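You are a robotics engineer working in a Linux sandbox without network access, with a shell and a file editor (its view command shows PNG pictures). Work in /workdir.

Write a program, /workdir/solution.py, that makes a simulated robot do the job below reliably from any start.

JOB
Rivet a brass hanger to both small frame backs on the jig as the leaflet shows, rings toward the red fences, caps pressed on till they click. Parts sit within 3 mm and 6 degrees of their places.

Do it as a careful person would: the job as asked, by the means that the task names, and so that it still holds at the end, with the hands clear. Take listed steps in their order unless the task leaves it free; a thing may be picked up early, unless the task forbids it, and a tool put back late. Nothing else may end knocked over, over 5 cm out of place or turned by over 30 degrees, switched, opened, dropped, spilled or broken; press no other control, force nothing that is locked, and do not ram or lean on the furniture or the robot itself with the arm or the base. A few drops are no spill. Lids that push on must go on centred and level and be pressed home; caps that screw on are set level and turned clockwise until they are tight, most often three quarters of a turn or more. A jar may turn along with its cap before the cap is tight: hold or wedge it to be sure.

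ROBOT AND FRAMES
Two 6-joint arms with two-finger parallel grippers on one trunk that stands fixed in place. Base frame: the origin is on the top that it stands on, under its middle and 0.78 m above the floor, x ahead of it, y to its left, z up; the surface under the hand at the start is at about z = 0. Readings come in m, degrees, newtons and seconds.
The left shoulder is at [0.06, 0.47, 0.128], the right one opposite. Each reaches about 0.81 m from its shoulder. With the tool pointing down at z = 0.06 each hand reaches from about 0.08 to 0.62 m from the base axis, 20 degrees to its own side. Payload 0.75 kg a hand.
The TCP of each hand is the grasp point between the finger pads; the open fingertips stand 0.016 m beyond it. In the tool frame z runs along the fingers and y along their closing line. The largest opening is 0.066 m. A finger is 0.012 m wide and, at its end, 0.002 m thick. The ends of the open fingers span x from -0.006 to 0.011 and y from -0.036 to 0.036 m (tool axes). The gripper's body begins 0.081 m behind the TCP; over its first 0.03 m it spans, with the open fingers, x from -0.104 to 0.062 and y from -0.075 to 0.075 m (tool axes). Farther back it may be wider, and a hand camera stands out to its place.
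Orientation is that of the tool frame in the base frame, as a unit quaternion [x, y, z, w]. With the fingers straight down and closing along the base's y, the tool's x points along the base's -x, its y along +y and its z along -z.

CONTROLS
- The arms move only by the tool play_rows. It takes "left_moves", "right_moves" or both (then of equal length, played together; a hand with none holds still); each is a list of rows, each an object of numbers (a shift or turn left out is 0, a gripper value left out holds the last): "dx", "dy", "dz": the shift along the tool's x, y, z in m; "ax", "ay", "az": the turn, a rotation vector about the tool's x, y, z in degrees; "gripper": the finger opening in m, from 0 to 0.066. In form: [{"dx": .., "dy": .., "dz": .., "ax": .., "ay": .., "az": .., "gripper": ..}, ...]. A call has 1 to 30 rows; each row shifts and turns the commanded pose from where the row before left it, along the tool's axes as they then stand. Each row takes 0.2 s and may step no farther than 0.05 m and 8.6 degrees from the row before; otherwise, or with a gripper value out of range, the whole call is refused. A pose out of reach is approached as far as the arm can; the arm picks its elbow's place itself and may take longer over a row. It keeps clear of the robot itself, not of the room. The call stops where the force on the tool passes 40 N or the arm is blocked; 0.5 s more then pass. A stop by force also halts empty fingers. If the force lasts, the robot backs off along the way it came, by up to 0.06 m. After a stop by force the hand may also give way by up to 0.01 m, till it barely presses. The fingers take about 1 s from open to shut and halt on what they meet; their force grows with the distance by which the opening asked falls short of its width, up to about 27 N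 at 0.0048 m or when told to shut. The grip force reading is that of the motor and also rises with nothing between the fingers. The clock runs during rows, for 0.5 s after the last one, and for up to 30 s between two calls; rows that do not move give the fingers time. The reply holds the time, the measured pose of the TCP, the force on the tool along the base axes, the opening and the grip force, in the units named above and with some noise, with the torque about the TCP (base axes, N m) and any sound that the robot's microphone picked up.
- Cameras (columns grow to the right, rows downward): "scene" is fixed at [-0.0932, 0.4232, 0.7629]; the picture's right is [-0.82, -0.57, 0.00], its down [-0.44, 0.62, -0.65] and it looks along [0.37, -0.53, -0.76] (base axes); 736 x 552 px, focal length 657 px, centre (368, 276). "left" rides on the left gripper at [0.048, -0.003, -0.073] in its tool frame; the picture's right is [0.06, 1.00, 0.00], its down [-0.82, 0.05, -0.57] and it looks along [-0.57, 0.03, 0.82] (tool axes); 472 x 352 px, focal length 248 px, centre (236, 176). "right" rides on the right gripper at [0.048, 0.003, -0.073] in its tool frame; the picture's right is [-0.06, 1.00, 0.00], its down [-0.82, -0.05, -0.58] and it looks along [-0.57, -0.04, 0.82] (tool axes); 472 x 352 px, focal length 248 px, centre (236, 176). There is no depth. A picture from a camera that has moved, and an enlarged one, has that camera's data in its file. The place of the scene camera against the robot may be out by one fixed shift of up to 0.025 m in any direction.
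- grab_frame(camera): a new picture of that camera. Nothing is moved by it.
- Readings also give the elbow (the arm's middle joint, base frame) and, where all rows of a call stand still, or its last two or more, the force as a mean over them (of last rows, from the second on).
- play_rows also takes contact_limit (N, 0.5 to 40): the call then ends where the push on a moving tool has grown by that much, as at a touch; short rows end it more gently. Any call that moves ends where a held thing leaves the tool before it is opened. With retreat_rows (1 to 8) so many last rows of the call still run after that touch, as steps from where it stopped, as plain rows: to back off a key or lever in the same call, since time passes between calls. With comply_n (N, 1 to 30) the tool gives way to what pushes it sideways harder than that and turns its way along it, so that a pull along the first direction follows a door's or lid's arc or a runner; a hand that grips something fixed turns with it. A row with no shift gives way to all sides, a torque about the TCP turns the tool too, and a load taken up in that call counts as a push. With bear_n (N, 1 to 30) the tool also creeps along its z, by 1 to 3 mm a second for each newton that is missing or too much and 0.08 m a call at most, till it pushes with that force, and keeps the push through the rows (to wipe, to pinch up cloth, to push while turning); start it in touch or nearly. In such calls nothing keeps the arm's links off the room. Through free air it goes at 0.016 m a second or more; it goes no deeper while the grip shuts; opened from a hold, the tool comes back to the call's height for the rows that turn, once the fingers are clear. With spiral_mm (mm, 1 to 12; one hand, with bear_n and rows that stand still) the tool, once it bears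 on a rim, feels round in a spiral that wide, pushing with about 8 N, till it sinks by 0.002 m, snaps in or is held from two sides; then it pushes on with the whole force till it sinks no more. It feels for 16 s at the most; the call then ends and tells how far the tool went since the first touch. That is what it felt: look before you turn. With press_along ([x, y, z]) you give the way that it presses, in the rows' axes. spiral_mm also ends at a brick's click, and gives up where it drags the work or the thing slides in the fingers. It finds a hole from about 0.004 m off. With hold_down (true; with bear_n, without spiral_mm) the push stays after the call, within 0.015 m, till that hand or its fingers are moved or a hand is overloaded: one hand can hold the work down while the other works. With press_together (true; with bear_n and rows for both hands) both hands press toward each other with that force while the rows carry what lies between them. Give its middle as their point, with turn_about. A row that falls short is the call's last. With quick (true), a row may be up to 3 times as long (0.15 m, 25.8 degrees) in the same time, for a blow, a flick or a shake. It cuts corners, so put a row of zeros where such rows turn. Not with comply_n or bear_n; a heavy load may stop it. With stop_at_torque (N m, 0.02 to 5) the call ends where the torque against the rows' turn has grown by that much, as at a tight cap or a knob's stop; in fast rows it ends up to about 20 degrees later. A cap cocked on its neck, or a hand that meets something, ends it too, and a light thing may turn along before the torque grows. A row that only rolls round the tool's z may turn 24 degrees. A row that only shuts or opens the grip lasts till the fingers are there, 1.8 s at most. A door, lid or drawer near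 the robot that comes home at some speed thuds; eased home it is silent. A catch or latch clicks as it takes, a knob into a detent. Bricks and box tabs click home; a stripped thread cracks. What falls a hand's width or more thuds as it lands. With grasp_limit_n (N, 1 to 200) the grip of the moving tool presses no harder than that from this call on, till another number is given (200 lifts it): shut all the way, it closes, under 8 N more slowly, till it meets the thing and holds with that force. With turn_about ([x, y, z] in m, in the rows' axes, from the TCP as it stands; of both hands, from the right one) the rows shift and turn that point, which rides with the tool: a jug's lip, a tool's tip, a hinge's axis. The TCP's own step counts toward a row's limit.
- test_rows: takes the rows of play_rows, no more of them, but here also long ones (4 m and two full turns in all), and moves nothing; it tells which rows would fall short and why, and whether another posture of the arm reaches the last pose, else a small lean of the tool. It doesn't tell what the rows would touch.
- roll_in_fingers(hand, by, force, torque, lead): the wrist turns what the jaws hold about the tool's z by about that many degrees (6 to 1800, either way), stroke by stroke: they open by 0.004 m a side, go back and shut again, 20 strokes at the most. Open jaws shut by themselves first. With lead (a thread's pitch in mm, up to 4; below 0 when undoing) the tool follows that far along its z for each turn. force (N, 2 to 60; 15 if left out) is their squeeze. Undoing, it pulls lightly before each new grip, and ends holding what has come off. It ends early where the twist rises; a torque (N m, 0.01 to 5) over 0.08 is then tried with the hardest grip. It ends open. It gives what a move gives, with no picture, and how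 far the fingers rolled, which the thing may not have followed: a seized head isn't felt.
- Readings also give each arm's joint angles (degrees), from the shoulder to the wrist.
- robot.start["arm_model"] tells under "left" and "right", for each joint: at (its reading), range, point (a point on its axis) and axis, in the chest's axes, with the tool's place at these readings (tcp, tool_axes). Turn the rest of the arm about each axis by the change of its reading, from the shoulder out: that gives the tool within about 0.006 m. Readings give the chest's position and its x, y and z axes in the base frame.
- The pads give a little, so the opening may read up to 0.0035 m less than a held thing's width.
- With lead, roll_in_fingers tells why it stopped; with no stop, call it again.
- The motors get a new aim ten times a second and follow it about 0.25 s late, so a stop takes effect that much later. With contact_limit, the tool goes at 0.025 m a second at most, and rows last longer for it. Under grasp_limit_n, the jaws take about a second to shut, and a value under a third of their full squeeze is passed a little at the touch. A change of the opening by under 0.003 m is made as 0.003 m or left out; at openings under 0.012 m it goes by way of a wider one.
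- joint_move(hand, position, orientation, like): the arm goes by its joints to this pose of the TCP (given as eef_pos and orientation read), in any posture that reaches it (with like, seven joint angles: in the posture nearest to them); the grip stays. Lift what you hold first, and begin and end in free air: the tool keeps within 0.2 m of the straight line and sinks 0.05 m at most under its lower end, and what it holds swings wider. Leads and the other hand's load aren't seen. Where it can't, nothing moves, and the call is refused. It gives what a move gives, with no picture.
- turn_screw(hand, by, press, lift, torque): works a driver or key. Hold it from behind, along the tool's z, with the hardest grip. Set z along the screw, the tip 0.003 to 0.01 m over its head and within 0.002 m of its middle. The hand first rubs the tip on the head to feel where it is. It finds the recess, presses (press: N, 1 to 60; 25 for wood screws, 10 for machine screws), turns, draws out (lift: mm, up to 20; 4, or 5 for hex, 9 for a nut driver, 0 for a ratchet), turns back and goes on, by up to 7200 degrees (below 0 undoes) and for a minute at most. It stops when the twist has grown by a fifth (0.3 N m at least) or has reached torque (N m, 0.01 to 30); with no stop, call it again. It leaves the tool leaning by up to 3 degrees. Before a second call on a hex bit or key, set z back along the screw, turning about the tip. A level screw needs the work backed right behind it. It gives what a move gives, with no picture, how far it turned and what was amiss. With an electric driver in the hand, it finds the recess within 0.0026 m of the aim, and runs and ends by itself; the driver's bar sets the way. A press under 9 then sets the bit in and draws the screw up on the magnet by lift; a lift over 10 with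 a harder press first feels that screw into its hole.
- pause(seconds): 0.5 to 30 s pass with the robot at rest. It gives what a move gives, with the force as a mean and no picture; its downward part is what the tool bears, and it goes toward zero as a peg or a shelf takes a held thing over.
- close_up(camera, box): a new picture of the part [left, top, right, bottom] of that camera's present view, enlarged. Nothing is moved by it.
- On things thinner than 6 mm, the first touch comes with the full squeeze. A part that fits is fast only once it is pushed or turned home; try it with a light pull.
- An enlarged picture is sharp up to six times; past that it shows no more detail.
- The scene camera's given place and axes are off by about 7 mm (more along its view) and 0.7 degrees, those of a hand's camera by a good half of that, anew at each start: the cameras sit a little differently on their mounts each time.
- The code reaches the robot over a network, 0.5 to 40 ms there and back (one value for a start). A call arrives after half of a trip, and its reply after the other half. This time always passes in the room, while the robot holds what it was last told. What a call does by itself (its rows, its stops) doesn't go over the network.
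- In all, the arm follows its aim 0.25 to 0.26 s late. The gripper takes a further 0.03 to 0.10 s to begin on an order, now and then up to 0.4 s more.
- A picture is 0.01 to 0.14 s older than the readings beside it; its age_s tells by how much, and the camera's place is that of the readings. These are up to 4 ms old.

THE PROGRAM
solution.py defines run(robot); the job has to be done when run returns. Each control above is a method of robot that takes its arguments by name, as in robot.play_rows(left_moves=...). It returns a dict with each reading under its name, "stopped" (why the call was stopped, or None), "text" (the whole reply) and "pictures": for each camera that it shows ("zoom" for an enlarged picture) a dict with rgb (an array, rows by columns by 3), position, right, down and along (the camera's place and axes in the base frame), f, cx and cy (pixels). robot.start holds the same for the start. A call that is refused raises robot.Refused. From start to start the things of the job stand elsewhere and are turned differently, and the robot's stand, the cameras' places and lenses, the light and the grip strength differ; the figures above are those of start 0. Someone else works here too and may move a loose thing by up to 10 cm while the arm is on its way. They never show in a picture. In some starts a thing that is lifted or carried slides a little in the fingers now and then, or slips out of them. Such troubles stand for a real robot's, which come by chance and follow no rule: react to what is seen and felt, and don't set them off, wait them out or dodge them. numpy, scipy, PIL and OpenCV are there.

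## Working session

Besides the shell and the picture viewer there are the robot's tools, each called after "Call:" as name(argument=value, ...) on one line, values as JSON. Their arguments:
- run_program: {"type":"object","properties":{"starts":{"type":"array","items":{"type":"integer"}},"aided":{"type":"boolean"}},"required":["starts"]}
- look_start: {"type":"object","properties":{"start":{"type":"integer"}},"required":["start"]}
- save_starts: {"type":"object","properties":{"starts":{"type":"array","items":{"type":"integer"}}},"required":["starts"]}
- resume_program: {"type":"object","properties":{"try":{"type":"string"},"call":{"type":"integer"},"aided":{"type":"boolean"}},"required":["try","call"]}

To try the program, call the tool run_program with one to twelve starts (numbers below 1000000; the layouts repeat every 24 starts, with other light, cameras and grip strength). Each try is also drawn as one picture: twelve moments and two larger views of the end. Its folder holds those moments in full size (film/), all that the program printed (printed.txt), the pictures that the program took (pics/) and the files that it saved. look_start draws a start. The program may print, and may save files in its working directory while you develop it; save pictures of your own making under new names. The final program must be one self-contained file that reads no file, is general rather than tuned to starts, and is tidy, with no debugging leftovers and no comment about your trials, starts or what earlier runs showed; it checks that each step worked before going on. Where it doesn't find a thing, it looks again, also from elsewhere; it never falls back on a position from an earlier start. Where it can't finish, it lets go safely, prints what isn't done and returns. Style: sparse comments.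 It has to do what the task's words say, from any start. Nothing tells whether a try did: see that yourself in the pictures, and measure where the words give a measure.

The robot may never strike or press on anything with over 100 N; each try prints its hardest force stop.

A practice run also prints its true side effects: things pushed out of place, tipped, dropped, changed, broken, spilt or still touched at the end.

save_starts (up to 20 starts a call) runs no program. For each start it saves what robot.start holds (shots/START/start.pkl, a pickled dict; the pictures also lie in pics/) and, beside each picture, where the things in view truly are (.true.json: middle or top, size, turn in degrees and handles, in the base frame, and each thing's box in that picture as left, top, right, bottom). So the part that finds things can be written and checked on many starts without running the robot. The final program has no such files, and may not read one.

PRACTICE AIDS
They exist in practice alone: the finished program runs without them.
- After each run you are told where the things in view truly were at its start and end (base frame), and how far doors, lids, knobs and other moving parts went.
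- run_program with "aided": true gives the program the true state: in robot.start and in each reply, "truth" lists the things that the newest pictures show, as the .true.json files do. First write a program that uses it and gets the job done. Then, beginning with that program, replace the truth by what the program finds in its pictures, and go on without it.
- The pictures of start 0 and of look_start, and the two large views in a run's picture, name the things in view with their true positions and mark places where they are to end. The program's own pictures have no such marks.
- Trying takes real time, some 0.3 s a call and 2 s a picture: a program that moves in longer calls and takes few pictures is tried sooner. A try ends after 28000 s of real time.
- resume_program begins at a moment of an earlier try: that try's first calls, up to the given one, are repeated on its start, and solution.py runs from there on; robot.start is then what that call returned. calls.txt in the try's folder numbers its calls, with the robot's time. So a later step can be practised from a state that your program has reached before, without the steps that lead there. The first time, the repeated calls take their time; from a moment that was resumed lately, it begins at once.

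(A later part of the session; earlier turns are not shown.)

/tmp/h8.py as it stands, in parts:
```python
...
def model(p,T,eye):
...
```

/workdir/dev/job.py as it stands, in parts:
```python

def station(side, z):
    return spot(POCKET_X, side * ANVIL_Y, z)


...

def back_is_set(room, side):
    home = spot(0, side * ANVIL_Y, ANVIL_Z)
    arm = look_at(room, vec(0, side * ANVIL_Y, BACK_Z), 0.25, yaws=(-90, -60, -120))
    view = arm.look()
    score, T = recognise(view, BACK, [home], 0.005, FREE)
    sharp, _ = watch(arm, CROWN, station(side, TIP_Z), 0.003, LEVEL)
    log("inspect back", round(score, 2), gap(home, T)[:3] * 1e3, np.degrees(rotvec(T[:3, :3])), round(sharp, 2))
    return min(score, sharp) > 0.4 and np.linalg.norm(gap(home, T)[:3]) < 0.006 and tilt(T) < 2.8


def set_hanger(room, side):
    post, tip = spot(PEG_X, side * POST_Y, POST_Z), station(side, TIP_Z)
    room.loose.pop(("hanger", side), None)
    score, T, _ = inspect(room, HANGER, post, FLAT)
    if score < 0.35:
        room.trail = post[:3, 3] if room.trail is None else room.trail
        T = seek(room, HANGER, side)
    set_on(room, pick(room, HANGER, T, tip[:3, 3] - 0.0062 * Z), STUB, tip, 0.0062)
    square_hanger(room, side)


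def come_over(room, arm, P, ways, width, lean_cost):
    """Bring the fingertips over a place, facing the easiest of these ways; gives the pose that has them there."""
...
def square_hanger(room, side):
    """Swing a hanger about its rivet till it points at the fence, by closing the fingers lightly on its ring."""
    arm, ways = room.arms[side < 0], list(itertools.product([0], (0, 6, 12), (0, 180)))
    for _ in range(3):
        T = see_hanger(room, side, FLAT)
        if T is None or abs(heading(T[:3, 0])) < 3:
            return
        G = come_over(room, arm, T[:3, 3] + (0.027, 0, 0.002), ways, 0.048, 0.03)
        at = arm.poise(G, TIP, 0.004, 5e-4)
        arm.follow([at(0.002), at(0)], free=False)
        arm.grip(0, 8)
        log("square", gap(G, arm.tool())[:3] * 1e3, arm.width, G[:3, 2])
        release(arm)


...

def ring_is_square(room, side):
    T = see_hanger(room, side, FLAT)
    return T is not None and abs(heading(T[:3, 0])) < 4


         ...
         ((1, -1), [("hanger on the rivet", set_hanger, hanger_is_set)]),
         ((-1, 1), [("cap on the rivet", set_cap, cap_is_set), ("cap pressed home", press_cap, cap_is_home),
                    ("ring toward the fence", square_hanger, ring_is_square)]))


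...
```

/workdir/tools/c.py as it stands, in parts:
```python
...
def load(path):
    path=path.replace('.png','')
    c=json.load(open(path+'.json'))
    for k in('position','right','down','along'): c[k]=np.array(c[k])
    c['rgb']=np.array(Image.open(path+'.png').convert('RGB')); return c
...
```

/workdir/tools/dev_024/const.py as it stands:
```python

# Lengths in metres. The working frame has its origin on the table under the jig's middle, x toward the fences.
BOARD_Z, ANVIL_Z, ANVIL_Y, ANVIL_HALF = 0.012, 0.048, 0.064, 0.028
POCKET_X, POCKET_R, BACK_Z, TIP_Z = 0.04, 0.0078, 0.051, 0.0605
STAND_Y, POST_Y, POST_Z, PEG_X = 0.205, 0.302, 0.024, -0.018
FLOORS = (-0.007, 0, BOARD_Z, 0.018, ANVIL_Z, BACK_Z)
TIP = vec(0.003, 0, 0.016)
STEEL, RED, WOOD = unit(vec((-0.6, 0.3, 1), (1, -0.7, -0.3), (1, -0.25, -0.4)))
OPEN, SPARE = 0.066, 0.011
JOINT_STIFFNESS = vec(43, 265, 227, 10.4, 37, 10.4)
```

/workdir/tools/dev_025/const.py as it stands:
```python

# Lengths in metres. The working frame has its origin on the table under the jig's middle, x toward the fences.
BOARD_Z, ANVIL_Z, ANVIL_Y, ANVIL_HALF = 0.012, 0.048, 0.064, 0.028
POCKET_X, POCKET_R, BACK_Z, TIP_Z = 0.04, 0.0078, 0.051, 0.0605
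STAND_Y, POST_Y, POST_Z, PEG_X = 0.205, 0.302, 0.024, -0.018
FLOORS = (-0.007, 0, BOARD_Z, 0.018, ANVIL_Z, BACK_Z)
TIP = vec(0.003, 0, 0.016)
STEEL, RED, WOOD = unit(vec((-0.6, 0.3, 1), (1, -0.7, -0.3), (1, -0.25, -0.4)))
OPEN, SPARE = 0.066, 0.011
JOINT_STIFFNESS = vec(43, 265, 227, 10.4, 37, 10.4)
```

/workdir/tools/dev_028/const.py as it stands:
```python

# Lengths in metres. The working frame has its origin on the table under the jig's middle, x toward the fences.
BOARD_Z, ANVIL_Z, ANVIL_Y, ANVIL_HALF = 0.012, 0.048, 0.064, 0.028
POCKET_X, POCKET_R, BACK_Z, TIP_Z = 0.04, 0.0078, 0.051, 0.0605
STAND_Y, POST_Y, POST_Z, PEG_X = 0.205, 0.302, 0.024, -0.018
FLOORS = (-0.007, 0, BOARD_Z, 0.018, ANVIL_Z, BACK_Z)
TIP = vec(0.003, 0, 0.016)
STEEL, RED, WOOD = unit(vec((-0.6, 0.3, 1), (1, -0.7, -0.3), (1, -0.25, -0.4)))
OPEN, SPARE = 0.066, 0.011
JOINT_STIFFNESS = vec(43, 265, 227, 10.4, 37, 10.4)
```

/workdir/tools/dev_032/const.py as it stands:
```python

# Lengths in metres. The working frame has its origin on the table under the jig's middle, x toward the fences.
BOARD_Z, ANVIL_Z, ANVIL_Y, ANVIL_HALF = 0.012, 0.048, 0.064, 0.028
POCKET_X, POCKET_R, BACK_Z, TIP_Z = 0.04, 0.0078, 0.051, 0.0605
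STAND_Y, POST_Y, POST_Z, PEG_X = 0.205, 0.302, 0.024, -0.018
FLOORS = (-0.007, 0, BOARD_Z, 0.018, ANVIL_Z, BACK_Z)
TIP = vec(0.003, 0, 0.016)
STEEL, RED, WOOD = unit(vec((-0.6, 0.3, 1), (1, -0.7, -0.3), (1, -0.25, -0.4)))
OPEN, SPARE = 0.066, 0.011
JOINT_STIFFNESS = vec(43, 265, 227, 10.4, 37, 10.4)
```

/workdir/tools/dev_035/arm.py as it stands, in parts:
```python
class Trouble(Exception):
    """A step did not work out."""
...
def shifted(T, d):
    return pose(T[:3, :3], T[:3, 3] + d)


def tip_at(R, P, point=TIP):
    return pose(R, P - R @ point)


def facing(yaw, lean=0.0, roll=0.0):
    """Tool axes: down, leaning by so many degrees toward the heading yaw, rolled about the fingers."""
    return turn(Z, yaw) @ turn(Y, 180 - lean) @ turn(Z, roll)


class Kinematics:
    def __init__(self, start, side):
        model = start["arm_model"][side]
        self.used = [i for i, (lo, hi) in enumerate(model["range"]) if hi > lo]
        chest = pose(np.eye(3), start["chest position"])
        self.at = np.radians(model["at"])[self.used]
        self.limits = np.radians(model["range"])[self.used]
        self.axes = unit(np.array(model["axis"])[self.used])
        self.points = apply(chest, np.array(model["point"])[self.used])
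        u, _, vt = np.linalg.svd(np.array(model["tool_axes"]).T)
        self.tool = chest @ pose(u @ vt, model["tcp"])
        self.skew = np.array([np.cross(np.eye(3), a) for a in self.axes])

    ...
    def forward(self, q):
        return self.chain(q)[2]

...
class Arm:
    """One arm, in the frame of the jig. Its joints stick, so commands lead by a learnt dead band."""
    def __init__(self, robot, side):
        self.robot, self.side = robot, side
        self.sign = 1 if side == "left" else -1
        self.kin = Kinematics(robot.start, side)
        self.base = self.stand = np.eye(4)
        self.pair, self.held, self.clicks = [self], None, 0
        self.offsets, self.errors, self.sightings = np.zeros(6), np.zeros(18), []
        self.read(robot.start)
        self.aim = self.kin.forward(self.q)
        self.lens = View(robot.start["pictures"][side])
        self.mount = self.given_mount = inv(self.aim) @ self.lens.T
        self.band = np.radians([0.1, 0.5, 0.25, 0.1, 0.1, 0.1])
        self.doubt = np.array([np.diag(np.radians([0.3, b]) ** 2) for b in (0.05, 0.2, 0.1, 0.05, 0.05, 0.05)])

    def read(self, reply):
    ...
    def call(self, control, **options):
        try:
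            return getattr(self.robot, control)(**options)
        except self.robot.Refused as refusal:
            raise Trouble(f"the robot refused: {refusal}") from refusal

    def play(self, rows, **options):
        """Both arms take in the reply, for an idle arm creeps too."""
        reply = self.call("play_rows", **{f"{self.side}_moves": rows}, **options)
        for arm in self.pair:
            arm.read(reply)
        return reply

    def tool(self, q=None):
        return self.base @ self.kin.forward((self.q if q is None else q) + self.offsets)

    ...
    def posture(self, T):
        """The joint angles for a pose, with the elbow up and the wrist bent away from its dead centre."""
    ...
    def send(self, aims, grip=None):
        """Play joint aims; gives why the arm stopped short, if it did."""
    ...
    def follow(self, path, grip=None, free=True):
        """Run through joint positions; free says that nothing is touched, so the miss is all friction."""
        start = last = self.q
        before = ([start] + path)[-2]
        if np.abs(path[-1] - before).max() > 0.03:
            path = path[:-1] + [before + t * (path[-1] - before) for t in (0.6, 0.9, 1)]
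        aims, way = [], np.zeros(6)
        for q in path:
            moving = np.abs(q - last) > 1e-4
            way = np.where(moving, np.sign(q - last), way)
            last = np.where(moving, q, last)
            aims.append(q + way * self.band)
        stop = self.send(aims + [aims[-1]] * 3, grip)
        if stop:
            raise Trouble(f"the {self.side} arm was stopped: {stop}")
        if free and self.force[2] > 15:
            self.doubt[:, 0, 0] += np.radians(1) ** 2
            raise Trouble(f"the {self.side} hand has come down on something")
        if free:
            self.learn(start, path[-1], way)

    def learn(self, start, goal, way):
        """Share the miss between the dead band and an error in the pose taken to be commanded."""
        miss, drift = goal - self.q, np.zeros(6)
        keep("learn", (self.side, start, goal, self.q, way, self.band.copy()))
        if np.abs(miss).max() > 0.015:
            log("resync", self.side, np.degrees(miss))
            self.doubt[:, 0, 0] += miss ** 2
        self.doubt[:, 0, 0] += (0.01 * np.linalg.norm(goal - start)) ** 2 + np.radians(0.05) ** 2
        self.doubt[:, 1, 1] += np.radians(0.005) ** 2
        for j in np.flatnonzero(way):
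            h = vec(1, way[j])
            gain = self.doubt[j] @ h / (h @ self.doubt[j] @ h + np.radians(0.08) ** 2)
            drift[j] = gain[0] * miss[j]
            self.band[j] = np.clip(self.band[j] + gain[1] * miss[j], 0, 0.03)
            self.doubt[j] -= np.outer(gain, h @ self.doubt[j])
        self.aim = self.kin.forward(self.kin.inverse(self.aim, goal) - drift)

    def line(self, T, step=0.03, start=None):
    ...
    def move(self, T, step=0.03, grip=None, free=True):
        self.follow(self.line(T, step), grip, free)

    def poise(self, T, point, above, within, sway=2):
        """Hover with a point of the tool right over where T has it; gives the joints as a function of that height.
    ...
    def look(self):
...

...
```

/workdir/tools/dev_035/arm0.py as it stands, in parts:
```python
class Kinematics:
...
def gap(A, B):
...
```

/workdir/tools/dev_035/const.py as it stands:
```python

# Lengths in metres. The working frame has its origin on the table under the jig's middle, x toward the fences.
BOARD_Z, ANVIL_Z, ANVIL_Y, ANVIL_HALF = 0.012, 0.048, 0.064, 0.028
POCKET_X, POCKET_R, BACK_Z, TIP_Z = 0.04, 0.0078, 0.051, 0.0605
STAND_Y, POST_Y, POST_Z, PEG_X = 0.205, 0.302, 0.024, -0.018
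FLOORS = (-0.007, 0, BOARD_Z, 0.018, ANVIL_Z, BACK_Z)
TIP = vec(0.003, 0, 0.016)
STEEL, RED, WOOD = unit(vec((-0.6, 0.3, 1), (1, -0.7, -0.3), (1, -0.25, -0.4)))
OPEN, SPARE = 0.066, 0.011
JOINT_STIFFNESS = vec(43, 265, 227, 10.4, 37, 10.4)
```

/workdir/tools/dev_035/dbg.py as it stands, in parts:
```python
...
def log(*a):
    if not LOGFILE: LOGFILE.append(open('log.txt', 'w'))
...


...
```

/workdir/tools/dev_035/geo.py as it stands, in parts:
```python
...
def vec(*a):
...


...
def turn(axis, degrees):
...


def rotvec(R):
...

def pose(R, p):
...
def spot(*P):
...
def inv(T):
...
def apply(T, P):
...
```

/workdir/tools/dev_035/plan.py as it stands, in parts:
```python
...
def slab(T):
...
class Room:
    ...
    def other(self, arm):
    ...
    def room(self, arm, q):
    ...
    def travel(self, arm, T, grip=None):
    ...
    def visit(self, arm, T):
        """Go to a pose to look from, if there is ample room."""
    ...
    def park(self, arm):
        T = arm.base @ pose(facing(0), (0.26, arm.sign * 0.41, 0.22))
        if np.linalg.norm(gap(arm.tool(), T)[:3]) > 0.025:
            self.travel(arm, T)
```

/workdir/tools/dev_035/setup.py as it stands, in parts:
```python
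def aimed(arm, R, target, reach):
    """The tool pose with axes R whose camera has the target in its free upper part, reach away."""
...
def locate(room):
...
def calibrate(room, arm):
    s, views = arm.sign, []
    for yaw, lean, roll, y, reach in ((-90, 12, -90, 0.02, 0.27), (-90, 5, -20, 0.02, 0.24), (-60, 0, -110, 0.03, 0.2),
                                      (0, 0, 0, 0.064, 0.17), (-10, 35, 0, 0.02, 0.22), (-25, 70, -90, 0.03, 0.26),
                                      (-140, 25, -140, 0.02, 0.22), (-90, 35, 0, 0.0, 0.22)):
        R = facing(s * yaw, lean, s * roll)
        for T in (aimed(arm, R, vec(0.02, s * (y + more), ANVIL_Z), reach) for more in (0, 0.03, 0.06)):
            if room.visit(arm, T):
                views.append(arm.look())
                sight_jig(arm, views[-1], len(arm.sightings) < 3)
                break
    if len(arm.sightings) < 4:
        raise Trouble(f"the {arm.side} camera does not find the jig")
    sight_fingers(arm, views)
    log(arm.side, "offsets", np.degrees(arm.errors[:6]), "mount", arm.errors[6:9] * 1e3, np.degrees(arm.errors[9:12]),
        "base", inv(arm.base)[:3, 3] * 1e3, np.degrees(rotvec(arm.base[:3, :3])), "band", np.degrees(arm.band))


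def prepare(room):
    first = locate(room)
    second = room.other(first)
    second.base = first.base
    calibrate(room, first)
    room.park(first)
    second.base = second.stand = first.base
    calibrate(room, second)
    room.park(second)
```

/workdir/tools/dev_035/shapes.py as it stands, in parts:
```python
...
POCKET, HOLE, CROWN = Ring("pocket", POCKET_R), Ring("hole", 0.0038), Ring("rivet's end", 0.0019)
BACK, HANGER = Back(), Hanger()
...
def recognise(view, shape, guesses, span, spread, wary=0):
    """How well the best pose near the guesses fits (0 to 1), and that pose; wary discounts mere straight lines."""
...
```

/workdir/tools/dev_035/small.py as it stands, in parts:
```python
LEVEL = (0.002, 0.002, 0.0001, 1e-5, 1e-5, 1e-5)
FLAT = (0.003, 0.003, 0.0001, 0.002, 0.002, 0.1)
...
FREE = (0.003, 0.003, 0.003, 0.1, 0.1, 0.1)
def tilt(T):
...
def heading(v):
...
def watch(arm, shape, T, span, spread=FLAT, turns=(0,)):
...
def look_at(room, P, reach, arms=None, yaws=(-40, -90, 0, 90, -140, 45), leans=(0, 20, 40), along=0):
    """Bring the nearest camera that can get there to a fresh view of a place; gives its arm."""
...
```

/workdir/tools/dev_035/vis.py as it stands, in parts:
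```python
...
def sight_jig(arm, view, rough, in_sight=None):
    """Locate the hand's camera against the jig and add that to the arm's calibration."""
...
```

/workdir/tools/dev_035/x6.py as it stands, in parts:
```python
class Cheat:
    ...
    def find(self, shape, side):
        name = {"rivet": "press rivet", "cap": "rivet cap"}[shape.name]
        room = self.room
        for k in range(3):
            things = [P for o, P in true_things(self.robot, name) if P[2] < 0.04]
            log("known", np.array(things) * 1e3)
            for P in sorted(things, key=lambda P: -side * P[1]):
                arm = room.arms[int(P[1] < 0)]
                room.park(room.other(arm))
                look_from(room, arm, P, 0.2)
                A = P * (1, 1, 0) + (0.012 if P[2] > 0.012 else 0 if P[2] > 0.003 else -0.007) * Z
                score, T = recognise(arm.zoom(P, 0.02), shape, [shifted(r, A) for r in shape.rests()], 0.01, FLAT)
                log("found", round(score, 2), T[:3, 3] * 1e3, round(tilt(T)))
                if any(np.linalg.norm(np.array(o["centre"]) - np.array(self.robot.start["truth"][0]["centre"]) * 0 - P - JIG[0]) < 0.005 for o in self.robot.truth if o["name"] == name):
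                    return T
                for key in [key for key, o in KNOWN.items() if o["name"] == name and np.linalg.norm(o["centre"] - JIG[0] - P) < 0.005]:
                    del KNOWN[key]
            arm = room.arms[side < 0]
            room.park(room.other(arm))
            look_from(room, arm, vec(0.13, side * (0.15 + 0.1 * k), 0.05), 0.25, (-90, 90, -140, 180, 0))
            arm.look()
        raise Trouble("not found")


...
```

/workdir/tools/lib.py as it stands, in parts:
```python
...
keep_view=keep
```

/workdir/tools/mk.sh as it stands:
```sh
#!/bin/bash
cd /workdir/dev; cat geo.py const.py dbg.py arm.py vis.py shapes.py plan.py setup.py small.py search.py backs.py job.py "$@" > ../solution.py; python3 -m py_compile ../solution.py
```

```bash
cd /workdir; cat dev/vis.py; sed -n 120,200p dev/shapes.py; ls runs/035_start343; cat runs/035_start343/printed.txt; cat runs/035_start343/calls.txt | head -60
```

```text
def outline(view, M):
    """Pixels, picture normals and depths of edge points (rows of point and tangent)."""
    T = inv(view.T)
    C = apply(T, M[:, :3])
    uv = view.pixel(C)
    t = unit(view.pixel(C + 1e-4 * M[:, 3:6] @ T[:3, :3].T) - uv + 1e-12)
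    return uv, t[:, ::-1] * (1, -1), C[:, 2]


def find_edges(view, M, reach):
    """The clearest colour step across each edge point, within reach pixels."""
    uv, n, depth = outline(view, M)
    s = np.arange(-reach - 1, reach + 1.01, 0.5)
    across = uv[:, None] + s[:, None] * n[:, None]
    along = n[:, None, ::-1] * (1, -1)
    profile = sum(sample(view.rgb, across + k * along) for k in (-1.2, 0, 1.2)) / 3
    change = profile[:, 2:] - profile[:, :-2]
    step = np.where(M[:, 6:].any(1)[:, None], (change * M[:, None, 6:]).sum(2), np.linalg.norm(change, axis=2))
    s = s[1:-1]
    i = np.argmax((step * np.exp(-0.5 * (s / reach) ** 2))[:, 1:-1], 1) + 1
    a, b, c = (step[np.arange(len(i)), i + k] for k in (-1, 0, 1))
    offset = s[i] + 0.5 * np.clip(0.5 * (a - c) / np.minimum(a - 2 * b + c, -1e-6), -1, 1)
    seen = view.inside(uv, reach + 1) & (depth > 0.03) & (sample(view.clear(reach), uv) > 0.5)
    return uv + offset[:, None] * n, n, seen, seen & (b > 5) & (b >= np.maximum(a, c))


def fit_edges(views, model, spread, reaches):
    """Fit parameters so that model(x, view) lies on the edges seen; gives them, their information and the support."""
    x, spread = np.zeros(len(spread)), np.asarray(spread, float)
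    for reach in reaches:
        found = [find_edges(v, model(x, v), reach) for v in views]
        scale = max(0.4, reach / 5)

        def misfit(y):
            return np.concatenate([((v.project(model(y, v)[ok, :3]) - uv[ok]) * n[ok]).sum(1)
                                   for v, (uv, n, _, ok) in zip(views, found)])

        for _ in range(3):
            r = misfit(x)
            J = np.column_stack([(misfit(x + 1e-3 * d) - r) / 1e-3 for d in np.diag(spread)])
            w = 1 / (1 + (r / scale) ** 2) / (2 * scale) ** 2
            H = J.T * w @ J + np.eye(len(x))
            x = x - spread * np.linalg.solve(H, J.T @ (w * r) + x / spread)
    good = np.sum(np.abs(misfit(x)) < 1)
    return x, H / np.outer(spread, spread), good / max(1, sum(f[2].sum() for f in found)), good


def carried(T, M):
    return np.hstack([apply(T, M[:, :3]), M[:, 3:6] @ T[:3, :3].T, M[:, 6:]])


def redness(view):
    smooth = cv2.GaussianBlur(view.rgb, (0, 0), 1) + 10
    return np.clip(np.log(smooth[..., 0] / smooth[..., 1]), -0.15, 0.75)


def patch(x0, x1, y0, y1, z, step):
    x, y = np.meshgrid(*(np.linspace(a, b, 2 + int((b - a) / step)) for a, b in ((x0, x1), (y0, y1))))
    return np.column_stack([x.ravel(), y.ravel(), np.full(x.size, z)])


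def jig_edges(eye):
    edges = []
    for y in (-ANVIL_Y, ANVIL_Y):
        left, right = y + ANVIL_HALF, y - ANVIL_HALF
        end = ANVIL_Z if eye[0] < 0.091 else 0.058
        edges += [segment((-0.06, right, ANVIL_Z), (0.08, right, ANVIL_Z), colour=STEEL),
                  segment((0.08, left, ANVIL_Z), (-0.06, left, ANVIL_Z), colour=STEEL),
                  segment((-0.06, left, ANVIL_Z), (-0.06, right, ANVIL_Z), 0.003, STEEL),
                  segment((0.091, right, end), (0.091, left, end), 0.003, STEEL),
                  segment((0.103, right, 0.058), (0.103, left, 0.058), 0.003, RED),
                  circle(vec(POCKET_X, y, ANVIL_Z), POCKET_R, colour=-STEEL)]
    return np.vstack(edges)


def jig_colours():
    parts = [(patch(-0.05, 0.08, -0.012, 0.012, 0.018, 0.02), 0.35),
             (patch(-0.1, -0.09, -0.11, 0.11, 0.018, 0.03), 0.35),
             (patch(-0.13, -0.12, -0.12, 0.12, BOARD_Z, 0.03), -0.15)]
    for y in (-ANVIL_Y, ANVIL_Y):
        parts += [(patch(0.094, 0.1, y - 0.023, y + 0.023, 0.058, 0.006), 0.75),
                  (patch(-0.055, 0.08, y - 0.022, y + 0.022, ANVIL_Z, 0.02), -0.05)]
    red = np.concatenate([np.full(len(P), value) for P, value in parts])
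    return np.vstack([P for P, _ in parts]), red


def best_pose(view, poses):
    """Of these poses of the jig in the camera's frame, the one whose colours agree best with the picture."""
    P, red = jig_colours()
    image, clear, scores = redness(view), view.clear(2), []
    for block in np.array_split(poses, 1 + len(poses) // 3000):
        uv = view.pixel(P @ block[:, :3, :3].transpose(0, 2, 1) + block[:, None, :3, 3])
        seen = view.inside(uv) * sample(clear, uv)
        scores.append((seen * (0.06 - np.minimum((sample(image, uv) - red) ** 2, 0.15))).sum(1))
    return poses[np.argmax(np.concatenate(scores))]


def find_jig(view):
    grid = np.stack(np.meshgrid(np.arange(0.15, 0.55, 0.008), np.arange(-0.3, 0.3, 0.008)), -1).reshape(-1, 2)
    poses = np.concatenate([np.tile(pose(turn(Z, a), (0, 0, 0)), (len(grid), 1, 1)) for a in range(-30, 31, 5)])
    poses[:, :2, 3] = np.tile(grid, (len(poses) // len(grid), 1))
    return view.T @ best_pose(view, inv(view.T) @ poses)


def locate_camera(view, edges, spread, reaches, least):
    """The camera's pose by known edges and its information, or None if fewer than the least number fit."""
    model = lambda x, v: carried(view.T @ inv(nudge(x)) @ inv(view.T), edges)
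    x, information, support, count = fit_edges([view], model, np.repeat(spread, 3), reaches)
    log("sight", round(support, 2), count, "move", gap(view.T, view.T @ nudge(x))[:3] * 1e3)
    return (view.T @ nudge(x), information) if support > 0.6 and count >= least else None


def sight_jig(arm, view, rough, in_sight=None):
    """Locate the hand's camera against the jig and add that to the arm's calibration."""
    if rough:
        tilts = np.radians(list(itertools.product(range(-10, 11), range(-10, 11), range(-8, 9, 2))))
        poses = np.tile(np.eye(4), (len(tilts), 1, 1))
        poses[:, :3, :3] = rot(tilts)
        view.T = inv(best_pose(view, poses @ inv(view.T)))
    edges = jig_edges(view.T[:3, 3])
    if in_sight:
        edges = edges[in_sight(view.T[:3, 3], edges[:, :3] + 0.0005 * Z)]
    sighting = locate_camera(view, edges, (0.02, 0.1), (12, 10, 8, 6, 4, 3, 2, 2), 80)
    if sighting:
        arm.calibrate(*sighting, arm.q)
    return bool(sighting)


def sight_fingers(arm, views):
    """Locate the camera against the open fingers, which alone stay sharp in the mean of several views."""
    view, edges = copy.copy(arm.lens), []
    view.rgb, view.T = np.mean([v.rgb for v in views], 0), arm.mount
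    for s in (-1, 1):
        near, far = vec(0.00932, s * 0.03141, 0.016), vec(-0.00153, s * 0.03295, 0.016)
        ridges = (near, vec(0.2235, s * 0.362, -1), 0.045), (far, vec(-0.168, 0, -1), 0.05), (far, X, 0.008)
        for start, way, length in ridges:
            edges.append(segment(start + 0.002 * way, start + length * way, 0.0015))
    sighting = locate_camera(view, np.vstack(edges), (0.002, 0.005), (8, 6, 4, 3, 2, 2), 80)
    if sighting:
        arm.calibrate(*sighting)
    return np.dstack([(gx * gx - gy * gy).sum(2), (2 * gx * gy).sum(2)]) * weight[..., None]


def field_of(view, grain, blur):
    """The view with its edge field in place of colours, at no finer than grain pixels a radian."""
    field = shrunk(view, grain / view.f)
    field.rgb = cv2.GaussianBlur(edge_field(field), (0, 0), blur)
    return field


def weights(normals):
    """Edge directions as doubled angles: plain, and times either part of themselves, which shows a one-sided match."""
    d = np.column_stack([normals[:, 0] ** 2 - normals[:, 1] ** 2, 2 * normals.prod(1)]).astype(np.float32)
    return np.stack([d, d * d[:, :1], d * d[:, 1:]])


def agreement(field, shape, T, wary):
    uv, n, _ = outline(field, shape.edges(T, field.T[:3, 3]))
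    seen = field.inside(uv) * sample(field.clear(1), uv)
    total, *lopsided = (sample(field.rgb, uv) * weights(n)).sum(2) @ seen / max(seen.sum(), 0.4 * len(seen))
    return total - wary * np.hypot(*lopsided)


def match(view, shape, guesses, span, wary):
    """Each guessed pose shifted level, by up to span, to where it follows the edges best; best first."""
    coarse = 2.6 * shape.grain
    grain = np.median([apply(inv(view.T), T[:3, 3])[2] for T in guesses]) / coarse
    field = field_of(view, 2 * grain, 0.5)
    field.rgb = cv2.GaussianBlur(field.rgb, (0, 0), 0.6 * field.f / grain)
    field = shrunk(field, grain / field.f)
    n, found = int(span / coarse * min(1, field.f / grain)) + 1, []
    padded = np.pad(field.rgb, ((2 * n + 1,) * 2,) * 2 + ((0, 0),))
    windows = np.lib.stride_tricks.sliding_window_view(padded, (2 * n + 1,) * 2, (0, 1))
    for T in guesses:
        uv, normal, _ = outline(field, shape.edges(T, view.T[:3, 3]))
        u, v = np.clip(np.round(uv).astype(int) + n + 1, 0, np.array(windows.shape[1::-1]) - 1).T
        total, *lopsided = np.tensordot(weights(normal), windows[v, u], 2) / len(u)
        score = total - wary * np.hypot(*lopsided)
        C = apply(T, shape.middle)
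        shift = np.array(np.unravel_index(score.argmax(), score.shape))[::-1] - n
        found.append((score.max(), shifted(T, field.on_level(field.project(C) + shift, C[2]) - C)))
    return sorted(found, key=lambda f: -f[0])


def refine(view, shape, T, spread, reaches):
    """Fit a part's pose to a picture; spread is how far it may shift and turn about its middle."""
    C = apply(T, shape.middle)
    change = lambda x: pose(np.eye(3), C) @ nudge(x) @ pose(np.eye(3), -C)
    for stage in (reaches[:-2], reaches[-2:]):
        edges = shape.edges(T, view.T[:3, 3])
        T = change(fit_edges([view], lambda x, v: carried(change(x), edges), spread, stage)[0]) @ T
    return T


def recognise(view, shape, guesses, span, spread, wary=0):
    """How well the best pose near the guesses fits (0 to 1), and that pose; wary discounts mere straight lines."""
    rough = match(view, shape, guesses, span, wary)
    view = shrunk(view, apply(inv(view.T), rough[0][1][:3, 3])[2] / shape.grain / view.f)
    field = field_of(view, view.f, 0.7)
    fits = [refine(view, shape, T, spread, (4, 3, 2, 2)) for _, T in rough[:8]]
    return max(((agreement(field, shape, T, wary), T) for T in fits), key=lambda f: f[0])
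calls.txt
film
film.png
pics
printed.txt
solution.py
no clear way for the left hand
Not done on the left: rivet in its pocket, frame back on the rivet, hanger on the rivet, cap on the rivet, cap pressed home, ring toward the fence.
Not done on the right: rivet in its pocket, frame back on the rivet, hanger on the rivet, cap on the rivet, cap pressed home, ring toward the fence.
1 3.5 s play_rows
2 5.6 s play_rows
3 5.7 s grab_frame
4 6.2 s grab_frame
5 6.3 s test_rows
6 8.0 s play_rows
7 8.0 s test_rows
8 10.2 s play_rows
9 10.2 s grab_frame
10 10.4 s test_rows
11 15.3 s play_rows
12 15.3 s grab_frame
13 15.6 s test_rows
14 22.1 s play_rows
15 23.6 s play_rows
16 23.6 s grab_frame
17 23.8 s test_rows
18 27.9 s play_rows
19 27.9 s grab_frame
20 28.0 s test_rows
21 31.3 s play_rows
22 31.3 s grab_frame
23 31.7 s test_rows
24 38.2 s play_rows
25 44.2 s play_rows
26 44.2 s grab_frame
27 44.5 s test_rows
28 51.0 s play_rows
29 57.5 s play_rows
30 58.8 s play_rows
31 58.8 s grab_frame
32 59.0 s test_rows
33 65.6 s play_rows
34 66.5 s play_rows
35 66.5 s grab_frame
36 66.8 s test_rows
37 72.8 s play_rows
38 72.9 s test_rows
39 78.0 s play_rows
40 78.0 s grab_frame
41 78.3 s test_rows
42 83.2 s play_rows
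43 83.2 s grab_frame
44 83.5 s test_rows
45 90.0 s play_rows
46 91.5 s play_rows
47 91.5 s grab_frame
48 91.7 s test_rows
49 95.6 s play_rows
50 95.6 s grab_frame
51 95.8 s test_rows
52 99.1 s play_rows
53 99.1 s grab_frame
54 99.5 s test_rows
55 106.0 s play_rows
56 112.1 s play_rows
57 112.1 s grab_frame
58 112.5 s test_rows
59 119.0 s play_rows
60 125.5 s play_rows
```

```bash
cd /workdir; python3 - <<'E'
import re
p='dev/arm.py'; s=open(p).read()
s=s.replace("""        self.limits = np.radians(model["range"])[self.used]
""","""        self.limits = np.radians(model["range"])[self.used]
        self.limits[2, 0] = 2 * DEAD_CENTRE
""")
s=s.replace("""        stop = self.send(aims + [aims[-1]] * 3, grip)
        if stop:
""","""        stop = self.send(aims + [aims[-1]] * 3, grip)
        if self.q[2] < DEAD_CENTRE:
            self.unlock()
            stop = "its elbow locked straight"
        if stop:
""")
s=s.replace("""    def learn(self, start, goal, way):
""","""    def unlock(self):
        \"\"\"An elbow past its dead centre follows no rows, so go home by the joints.\"\"\"
        like = np.insert(np.degrees(self.posture(self.base @ self.home)), 2, 0).tolist()
        position, orientation = self.home[:3, 3].tolist(), Rotation.from_matrix(self.home[:3, :3]).as_quat().tolist()
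        self.call("joint_move", hand=self.side, position=position, orientation=orientation, like=like)
        self.play([{}])
        self.aim = self.kin.forward(self.q)
        self.doubt[:, 0, 0] += np.radians(1) ** 2

    def learn(self, start, goal, way):
""")
s=s.replace("""        self.base = self.stand = np.eye(4)
        self.pair""","""        self.home = pose(facing(0), (0.26, self.sign * 0.41, 0.22))
        self.base = self.stand = np.eye(4)
        self.pair""")
open(p,'w').write(s)

p='dev/plan.py'; s=open(p).read()
s=s.replace("""        T = arm.base @ pose(facing(0), (0.26, arm.sign * 0.41, 0.22))
""","""        T = arm.base @ arm.home
""")
open(p,'w').write(s)

p='dev/const.py'; s=open(p).read()
s+="DEAD_CENTRE = np.radians(12)  # the elbow's reading with the arm stretched straight\n"
open(p,'w').write(s)

p='dev/setup.py'; s=open(p).read()
s=s.replace("""        for T in (aimed(arm, R, vec(0.02, s * (y + more), ANVIL_Z), reach) for more in (0, 0.03, 0.06)):
            if room.visit(arm, T):
                views.append(arm.look())
                sight_jig(arm, views[-1], len(arm.sightings) < 3)
                break
""","""        places = (aimed(arm, R, vec(0.02, s * (y + more), ANVIL_Z), reach) for more in (0, 0.03, 0.06))
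        with contextlib.suppress(Trouble):
            if any(room.visit(arm, T) for T in places):
                views.append(arm.look())
                sight_jig(arm, views[-1], len(arm.sightings) < 3)
""")
s=s.replace("""    calibrate(room, first)
    room.park(first)
    second.base = second.stand = first.base
    calibrate(room, second)
    room.park(second)
""","""    calibrate(room, first)
    second.base = second.stand = first.base
    calibrate(room, second)
""")
open(p,'w').write(s)
E
cat dev/setup.py | tail -28; grep -n "park" dev/*.py | grep -v "^dev/x"
```

```text
    raise Trouble("the jig is not to be seen")


def calibrate(room, arm):
    s, views = arm.sign, []
    for yaw, lean, roll, y, reach in ((-90, 12, -90, 0.02, 0.27), (-90, 5, -20, 0.02, 0.24), (-60, 0, -110, 0.03, 0.2),
                                      (0, 0, 0, 0.064, 0.17), (-10, 35, 0, 0.02, 0.22), (-25, 70, -90, 0.03, 0.26),
                                      (-140, 25, -140, 0.02, 0.22), (-90, 35, 0, 0.0, 0.22)):
        R = facing(s * yaw, lean, s * roll)
        places = (aimed(arm, R, vec(0.02, s * (y + more), ANVIL_Z), reach) for more in (0, 0.03, 0.06))
        with contextlib.suppress(Trouble):
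            if any(room.visit(arm, T) for T in places):
                views.append(arm.look())
                sight_jig(arm, views[-1], len(arm.sightings) < 3)
    if len(arm.sightings) < 4:
        raise Trouble(f"the {arm.side} camera does not find the jig")
    sight_fingers(arm, views)
    log(arm.side, "offsets", np.degrees(arm.errors[:6]), "mount", arm.errors[6:9] * 1e3, np.degrees(arm.errors[9:12]),
        "base", inv(arm.base)[:3, 3] * 1e3, np.degrees(rotvec(arm.base[:3, :3])), "band", np.degrees(arm.band))


def prepare(room):
    first = locate(room)
    second = room.other(first)
    second.base = first.base
    calibrate(room, first)
    second.base = second.stand = first.base
    calibrate(room, second)
dev/backs.py:167:        room.park(room.other(arm))
dev/job.py:108:    room.park(room.other(arm))
dev/job.py:260:            room.park(arm)
dev/plan.py:161:        self.park(self.other(arm))
dev/plan.py:164:    def park(self, arm):
dev/small.py:170:        room.park(room.other(arm))
```

```bash
cd /workdir; cat > dev/stop2.py <<'E'


STEPS = ()
_init = Kinematics.__init__
def _old(self, start, side):
    _init(self, start, side)
    self.limits[2, 0] = np.radians(2)
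Kinematics.__init__ = _old
_unlock = Arm.unlock
def _logged(self):
    log("UNLOCK from", np.degrees(self.q))
    _unlock(self)
    log("UNLOCK to", np.degrees(self.q))
Arm.unlock = _logged
def prepare(room):
    first = locate(room)
    second = room.other(first)
    second.base = first.base
    calibrate(room, first)
    room.park(first)
    second.base = second.stand = first.base
    calibrate(room, second)
    room.park(second)
E
tools/mk.sh stop2.py; cat runs/036_start343/log.txt | tail -30
```

```text
[1] resync left [ 0.97  0.42 -0.22 -0.86  0.36  0.8 ]
[4] sight 0.94 197 move [ 11.44 -13.62   5.82]
[9] sight 0.89 188 move [3.5  5.11 1.09]
[12] sight 0.88 190 move [ 0.39 -0.32  0.21]
[16] sight 0.91 162 move [-1.23 -0.16 -0.25]
[19] sight 0.94 131 move [-0.59  0.28 -0.18]
[22] sight 0.91 198 move [-2.42 -1.83 -0.23]
[26] sight 0.84 144 move [ 1.32 -1.1   1.81]
[31] sight 0.96 169 move [ 0.47 -0.1   0.04]
[35] sight 0.94 188 move [ 0.65 -0.    0.17]
[35] sight 0.96 128 move [ 0.19 -0.17  0.11]
[35] right offsets [ 0.23 -0.3   0.34  3.08  0.08  3.55] mount [-1.04  1.8  -1.75] [-0.   -0.23  0.15] base [324.44 -52.1   -1.18] [ 0.03  0.03 -1.13] band [0.1  0.56 0.23 0.09 0.08 0.09]
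[39] resync left [-0.32 -0.99  0.45  0.71 -0.75  0.12]
[40] sight 0.94 196 move [-19.72   8.73   3.62]
[43] sight 0.95 216 move [3.03 0.89 0.2 ]
[47] sight 0.95 123 move [ 0.7  -0.61  0.43]
[50] sight 0.92 131 move [-0.12  0.32 -0.27]
[53] sight 0.9 197 move [-1.71 -0.89 -0.2 ]
[57] sight 0.82 139 move [-1.26 -0.9   0.54]
[61] resync left [ 0.03 -0.92 -0.33 -0.38 -0.09  0.23]
[62] sight 0.94 160 move [ 0.65 -0.45  0.59]
[65] resync left [ -0.42 -41.54  82.03   5.47 -56.78 -23.1 ]
[67] resync left [ -0.34 -41.43  82.04   4.99 -56.07 -16.66]
[88] sight 0.98 131 move [-0.13  0.37  0.17]
[88] left offsets [ 0.07 -0.11 -0.24 -1.83 -0.72 -1.24] mount [ 2.14  0.92 -7.16] [ 0.22 -0.06  0.22] base [343.86 -56.31   1.05] [ 0.03  0.14 -0.67] band [0.11 0.4  0.2  0.11 0.1  0.08]
[95] TROUBLE in run no clear way for the left hand
[95] END {1: [], -1: []}
```

Call:
run_program(starts=[343])

```text
start 343: the program ran to its end; ended at 142 s after 71 calls; force stops 0; side effects: none; picture: runs/037_start343/film.png
truly, at the start (base frame, m): press rivet middle [0.197, 0.021, 0.019], turned 74.0 degrees; small frame back middle [0.335, 0.145, 0.05], turned -90.0 degrees; brass hanger middle [0.334, 0.242, 0.027], turned -90.0 degrees; press rivet middle [0.201, -0.099, 0.019], turned -51.0 degrees; small frame back middle [0.335, -0.265, 0.05], turned 90.0 degrees; brass hanger middle [0.333, -0.362, 0.027], turned -90.0 degrees; rivet cap middle [0.484, 0.087, 0.005], turned -95.0 degrees; rivet cap middle [0.405, -0.208, 0.017], turned 82.0 degrees; riveting jig middle [0.335, -0.06, 0.035], turned -90.0 degrees; riveting board middle [0.335, -0.06, 0.024], turned -90.0 degrees; riveting leaflet middle [0.59, -0.16, 0.133], turned -90.0 degrees; mortar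 crumb middle [0.487, 0.209, -0.004], turned -90.0 degrees; rubber stamp middle [0.26, 0.34, 0.039], turned -75.0 degrees; tile shard middle [0.562, 0.117, -0.004], turned -90.0 degrees; tile shard middle [0.441, 0.403, -0.004], turned -90.0 degrees; mortar lump middle [0.495, 0.409, -0.002], turned -90.0 degrees
truly, at the end (base frame, m): press rivet middle [0.197, 0.021, 0.019], turned 74.0 degrees; small frame back middle [0.335, 0.145, 0.05], turned -90.0 degrees; brass hanger middle [0.334, 0.242, 0.027], turned -90.0 degrees; press rivet middle [0.201, -0.099, 0.019], turned -51.0 degrees; small frame back middle [0.335, -0.265, 0.05], turned 90.0 degrees; brass hanger middle [0.333, -0.362, 0.027], turned -90.0 degrees; rivet cap middle [0.484, 0.087, 0.005], turned -95.0 degrees; rivet cap middle [0.405, -0.208, 0.017], turned 82.0 degrees; rubber stamp middle [0.26, 0.34, 0.039], turned -75.0 degrees; ink pad middle [0.29, 0.49, 0.008], turned -90.0 degrees; tile shard middle [0.441, 0.403, -0.004], turned -90.0 degrees; mortar lump middle [0.447, 0.474, 0.004], turned -90.0 degrees; mortar lump middle [0.495, 0.409, -0.002], turned -90.0 degrees; wooden caddy middle [0.53, -0.523, 0.033], turned -66.0 degrees; picture hanger middle [0.535, -0.472, 0.012], turned -125.0 degrees; picture hanger ring middle [0.542, -0.461, 0.011], turned to -6.7 degrees (shut 0.0, open 100.0)
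truly, parts that move: picture hanger ring turns from 0 (shut) to 100 (open) degrees: -6.7 at the start, -6.7 to -6.7 on the way, -6.7 at the end
```

```bash
cd /workdir; tail -16 runs/037_start343/log.txt; tail -12 runs/037_start343/calls.txt
```

```text
[35] right offsets [ 0.23 -0.28  0.28  3.09  0.08  3.54] mount [-1.01  1.74 -1.77] [-0.01 -0.21  0.15] base [324.51 -51.74  -1.02] [-0.02  0.04 -1.13] band [0.09 0.58 0.23 0.07 0.09 0.08]
[37] resync right [ 0.46  0.73 -0.29 -0.71  0.52  0.94]
[39] resync left [-0.23 -0.92  0.28  0.63 -0.77 -0.05]
[40] sight 0.92 190 move [-19.77   8.46   3.82]
[43] sight 0.93 211 move [3.5  1.33 0.3 ]
[47] sight 0.96 128 move [0.19 0.03 0.31]
[50] sight 0.9 125 move [-0.32  0.3  -0.51]
[53] sight 0.9 198 move [-1.52 -0.3  -0.65]
[57] sight 0.85 146 move [-1.1  -0.99  0.64]
[64] resync left [-0.04 -1.28  0.13 -0.28 -0.31  0.37]
[65] sight 0.92 156 move [ 1.18 -0.18  0.55]
[69] sight 0.94 180 move [-0.02  0.2  -0.06]
[69] sight 0.96 128 move [-0.33  0.27  0.28]
[69] left offsets [ 0.07 -0.09 -0.2  -1.85 -0.76 -1.29] mount [ 2.17  0.89 -7.3 ] [ 0.22 -0.09  0.2 ] base [343.88 -56.42   0.88] [ 0.03  0.15 -0.64] band [0.11 0.43 0.23 0.11 0.12 0.08]
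[71] resync left [ 1.04  1.48 -0.55 -1.15  0.45  1.11]
[71] END {1: [], -1: []}
60 113.5 s test_rows
61 113.8 s test_rows
62 120.3 s play_rows
63 127.0 s play_rows
64 129.4 s play_rows
65 129.4 s grab_frame
66 129.6 s test_rows
67 136.2 s play_rows
68 136.9 s play_rows
69 136.9 s grab_frame
70 137.3 s test_rows
71 142.2 s play_rows
```

View /workdir/runs/037_start343/film.png

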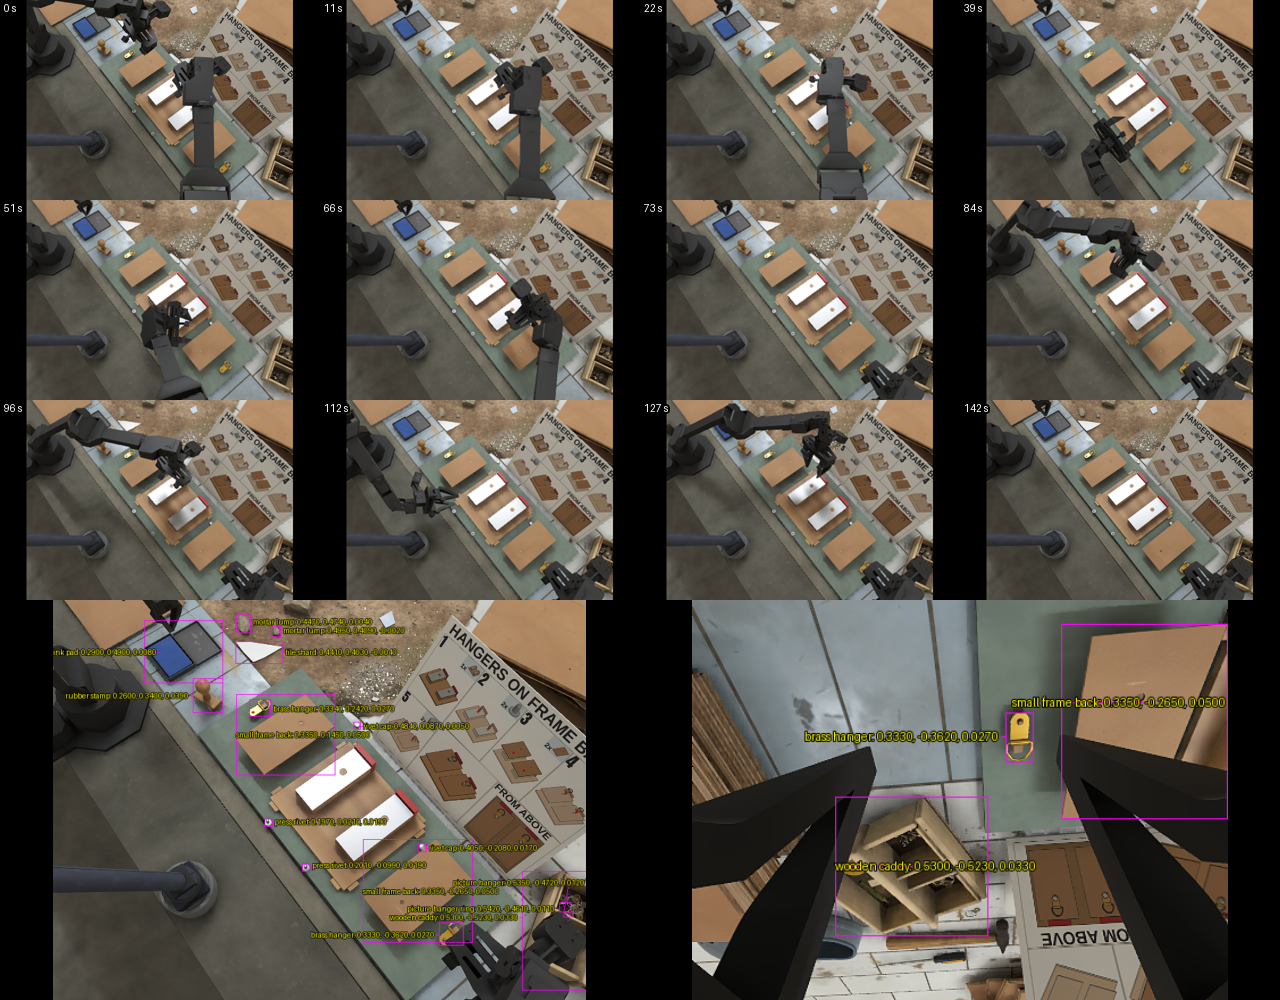

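```bash
cd /workdir; python3 - <<'E'
p='dev/job.py'; s=open(p).read()
old=s[s.index("def back_is_set(room, side):"):s.index("def set_hanger(room, side):")]
new='''def see_laid_back(room, side, spread):
    """The arm that looks at the back on this side's anvil, and that back's pose counted from its place."""
    home = spot(0, side * ANVIL_Y, ANVIL_Z)
    arm = look_at(room, apply(home, BACK.middle), 0.25, yaws=(-90, -60, -120))
    view = arm.look()
    score, T = recognise(view, BACK, [home], 0.005, spread)
    keep_view("watch", view, ("frame back", T, score))
    log("inspect back", round(score, 2), gap(home, T)[:3] * 1e3, np.degrees(rotvec(T[:3, :3])), arm.side, spread is FLAT)
    if score < 0.4:
        raise Trouble("the frame back is not to be seen on its anvil")
    room.loose["back", side] = slab(spot(*T[:2, 3], ANVIL_Z) @ pose(turn(Z, heading(T[:3, 0])), np.zeros(3)))
    return arm, inv(home) @ T


def back_is_set(room, side):
    arm, T = see_laid_back(room, side, FREE)
    sharp, _ = watch(arm, CROWN, station(side, TIP_Z), 0.003, LEVEL)
    return sharp > 0.4 and np.linalg.norm(T[:3, 3]) < 0.006 and tilt(T) < 2.8


'''
s=s.replace(old,new)
s=s.replace('''def ring_is_square(room, side):
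''','''def centre_back(room, side):
    """Swing a back about its rivet to the middle of its anvil, by pushing a long edge near the free end."""
    arm, home, (_, T) = room.arms[side < 0], spot(0, side * ANVIL_Y, ANVIL_Z), see_laid_back(room, side, FLAT)
    if abs(T[1, 3]) > 0.0015:
        out = np.sign(T[1, 3]) * Y
        beside_edge = vec(-0.07, 0, -0.003) + (BACK.half[1] + 0.004) * out
        G = come_over(room, arm, apply(home @ T, beside_edge + 0.005 * out), CROSSWISE, 0, 0.03)
        at = arm.poise(G, TIP, 0.008, 0.001)
        arm.follow([at(0.004), at(0)], free=False)
        log("beside", gap(G, arm.tool())[:3] * 1e3)
        arm.follow(arm.line(tip_at(G[:3, :3], apply(home, beside_edge)), 0.002), free=False)
        log("pushed", (apply(arm.tool(), TIP) - apply(home, beside_edge)) * 1e3, out[1])
        arm.move(shifted(arm.tool(), 0.004 * out + 0.025 * Z), 0.008)


def back_is_centred(room, side):
    _, T = see_laid_back(room, side, FLAT)
    return abs(T[1, 3]) < 0.002 and abs(heading(T[:3, 0])) < 4


def ring_is_square(room, side):
''')
s=s.replace("""    arm, ways = room.arms[side < 0], list(itertools.product([0], (0, 6, 12), (0, 180)))
""","""    arm = room.arms[side < 0]
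""").replace("(0.027, 0, 0.002), ways, 0.048","(0.027, 0, 0.002), CROSSWISE, 0.048")
s=s.replace("""def station(side, z):""","""CROSSWISE = list(itertools.product([0], (0, 6, 12), (0, 180)))  # ways to face with the fingers closing along y


def station(side, z):""")
s=s.replace("""("cap pressed home", press_cap, cap_is_home),
""","""("cap pressed home", press_cap, cap_is_home),
                    ("frame back centred", centre_back, back_is_centred),
""")
open(p,'w').write(s)
E
cat > dev/inject4.py <<'E'


_over = over_rivet
def over_rivet(room, H, tip, yaw=0):
    if yaw == 0:
        rng = np.random.default_rng(int(abs(np.sum(room.arms[0].robot.start["left_eef_pos"]) + np.sum(room.arms[0].robot.start["right_force"])) * 1e4) + int(tip[1] > 0))
        yaw = rng.choice([-3, -2.5, 2.5, 3])
    return _over(room, H, tip, yaw)
E
cat > dev/stop2.py <<'E'


STEPS = ()
def prepare(room):
    locate(room)
    for arm in room.arms:
        room.park(arm)
    for arm in room.arms:
        q = arm.q.copy()
        q[1:3] = np.radians([55, 4])
        q[4] = np.radians(90)
        q[0] = np.radians(30)
        T = arm.kin.forward(q)
        log("goal", T[:3, 3])
        arm.call("joint_move", hand=arm.side, position=T[:3, 3].tolist(), orientation=Rotation.from_matrix(T[:3, :3]).as_quat().tolist(), like=np.insert(np.degrees(q), 2, 0).tolist())
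        arm.play([{}])
        arm.aim = arm.kin.forward(arm.q)
        log("locked?", np.degrees(arm.q))
        try:
            arm.follow([arm.q + vec(0, -0.01, 0, 0, 0, 0.05)])
        except Trouble as t:
            log("trouble", t)
        log("now", np.degrees(arm.q))
        room.travel(arm, arm.base @ shifted(arm.home, vec(0.03, -0.1 * arm.sign, 0)))
        log("then", np.degrees(arm.q))
        room.park(arm)
E
tools/mk.sh stop2.py; python3 - <<'E'
import os; os.environ['MODS']='geo const arm'
exec(open('/workdir/tools/lib.py').read())
import pickle,glob
s=pickle.load(open(sorted(glob.glob('/workdir/shots/*/start.pkl'))[0],'rb'))
for side in ('left','right'):
    k=Kinematics(s,side)
    for q in ([30,55,4,0,90,0],[30,45,4,0,100,0]):
        print(side,k.forward(np.radians(q))[:3,3],k.forward(np.radians(q))[:3,2])
E
```

```text
left [0.61 0.15 0.23] [ 0.45 -0.26 -0.86]
left [0.57 0.18 0.32] [ 0.45 -0.26 -0.86]
right [ 0.61 -0.15  0.23] [ 0.45  0.26 -0.86]
right [ 0.57 -0.18  0.32] [ 0.45  0.26 -0.86]
```

```bash
cd /workdir; sed -i 's/\[55, 4\]/[45, 4]/; s/radians(90)/radians(100)/; s/radians(30)/radians(5)/' dev/stop2.py; tools/mk.sh stop2.py
```

```text
(no output)
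```

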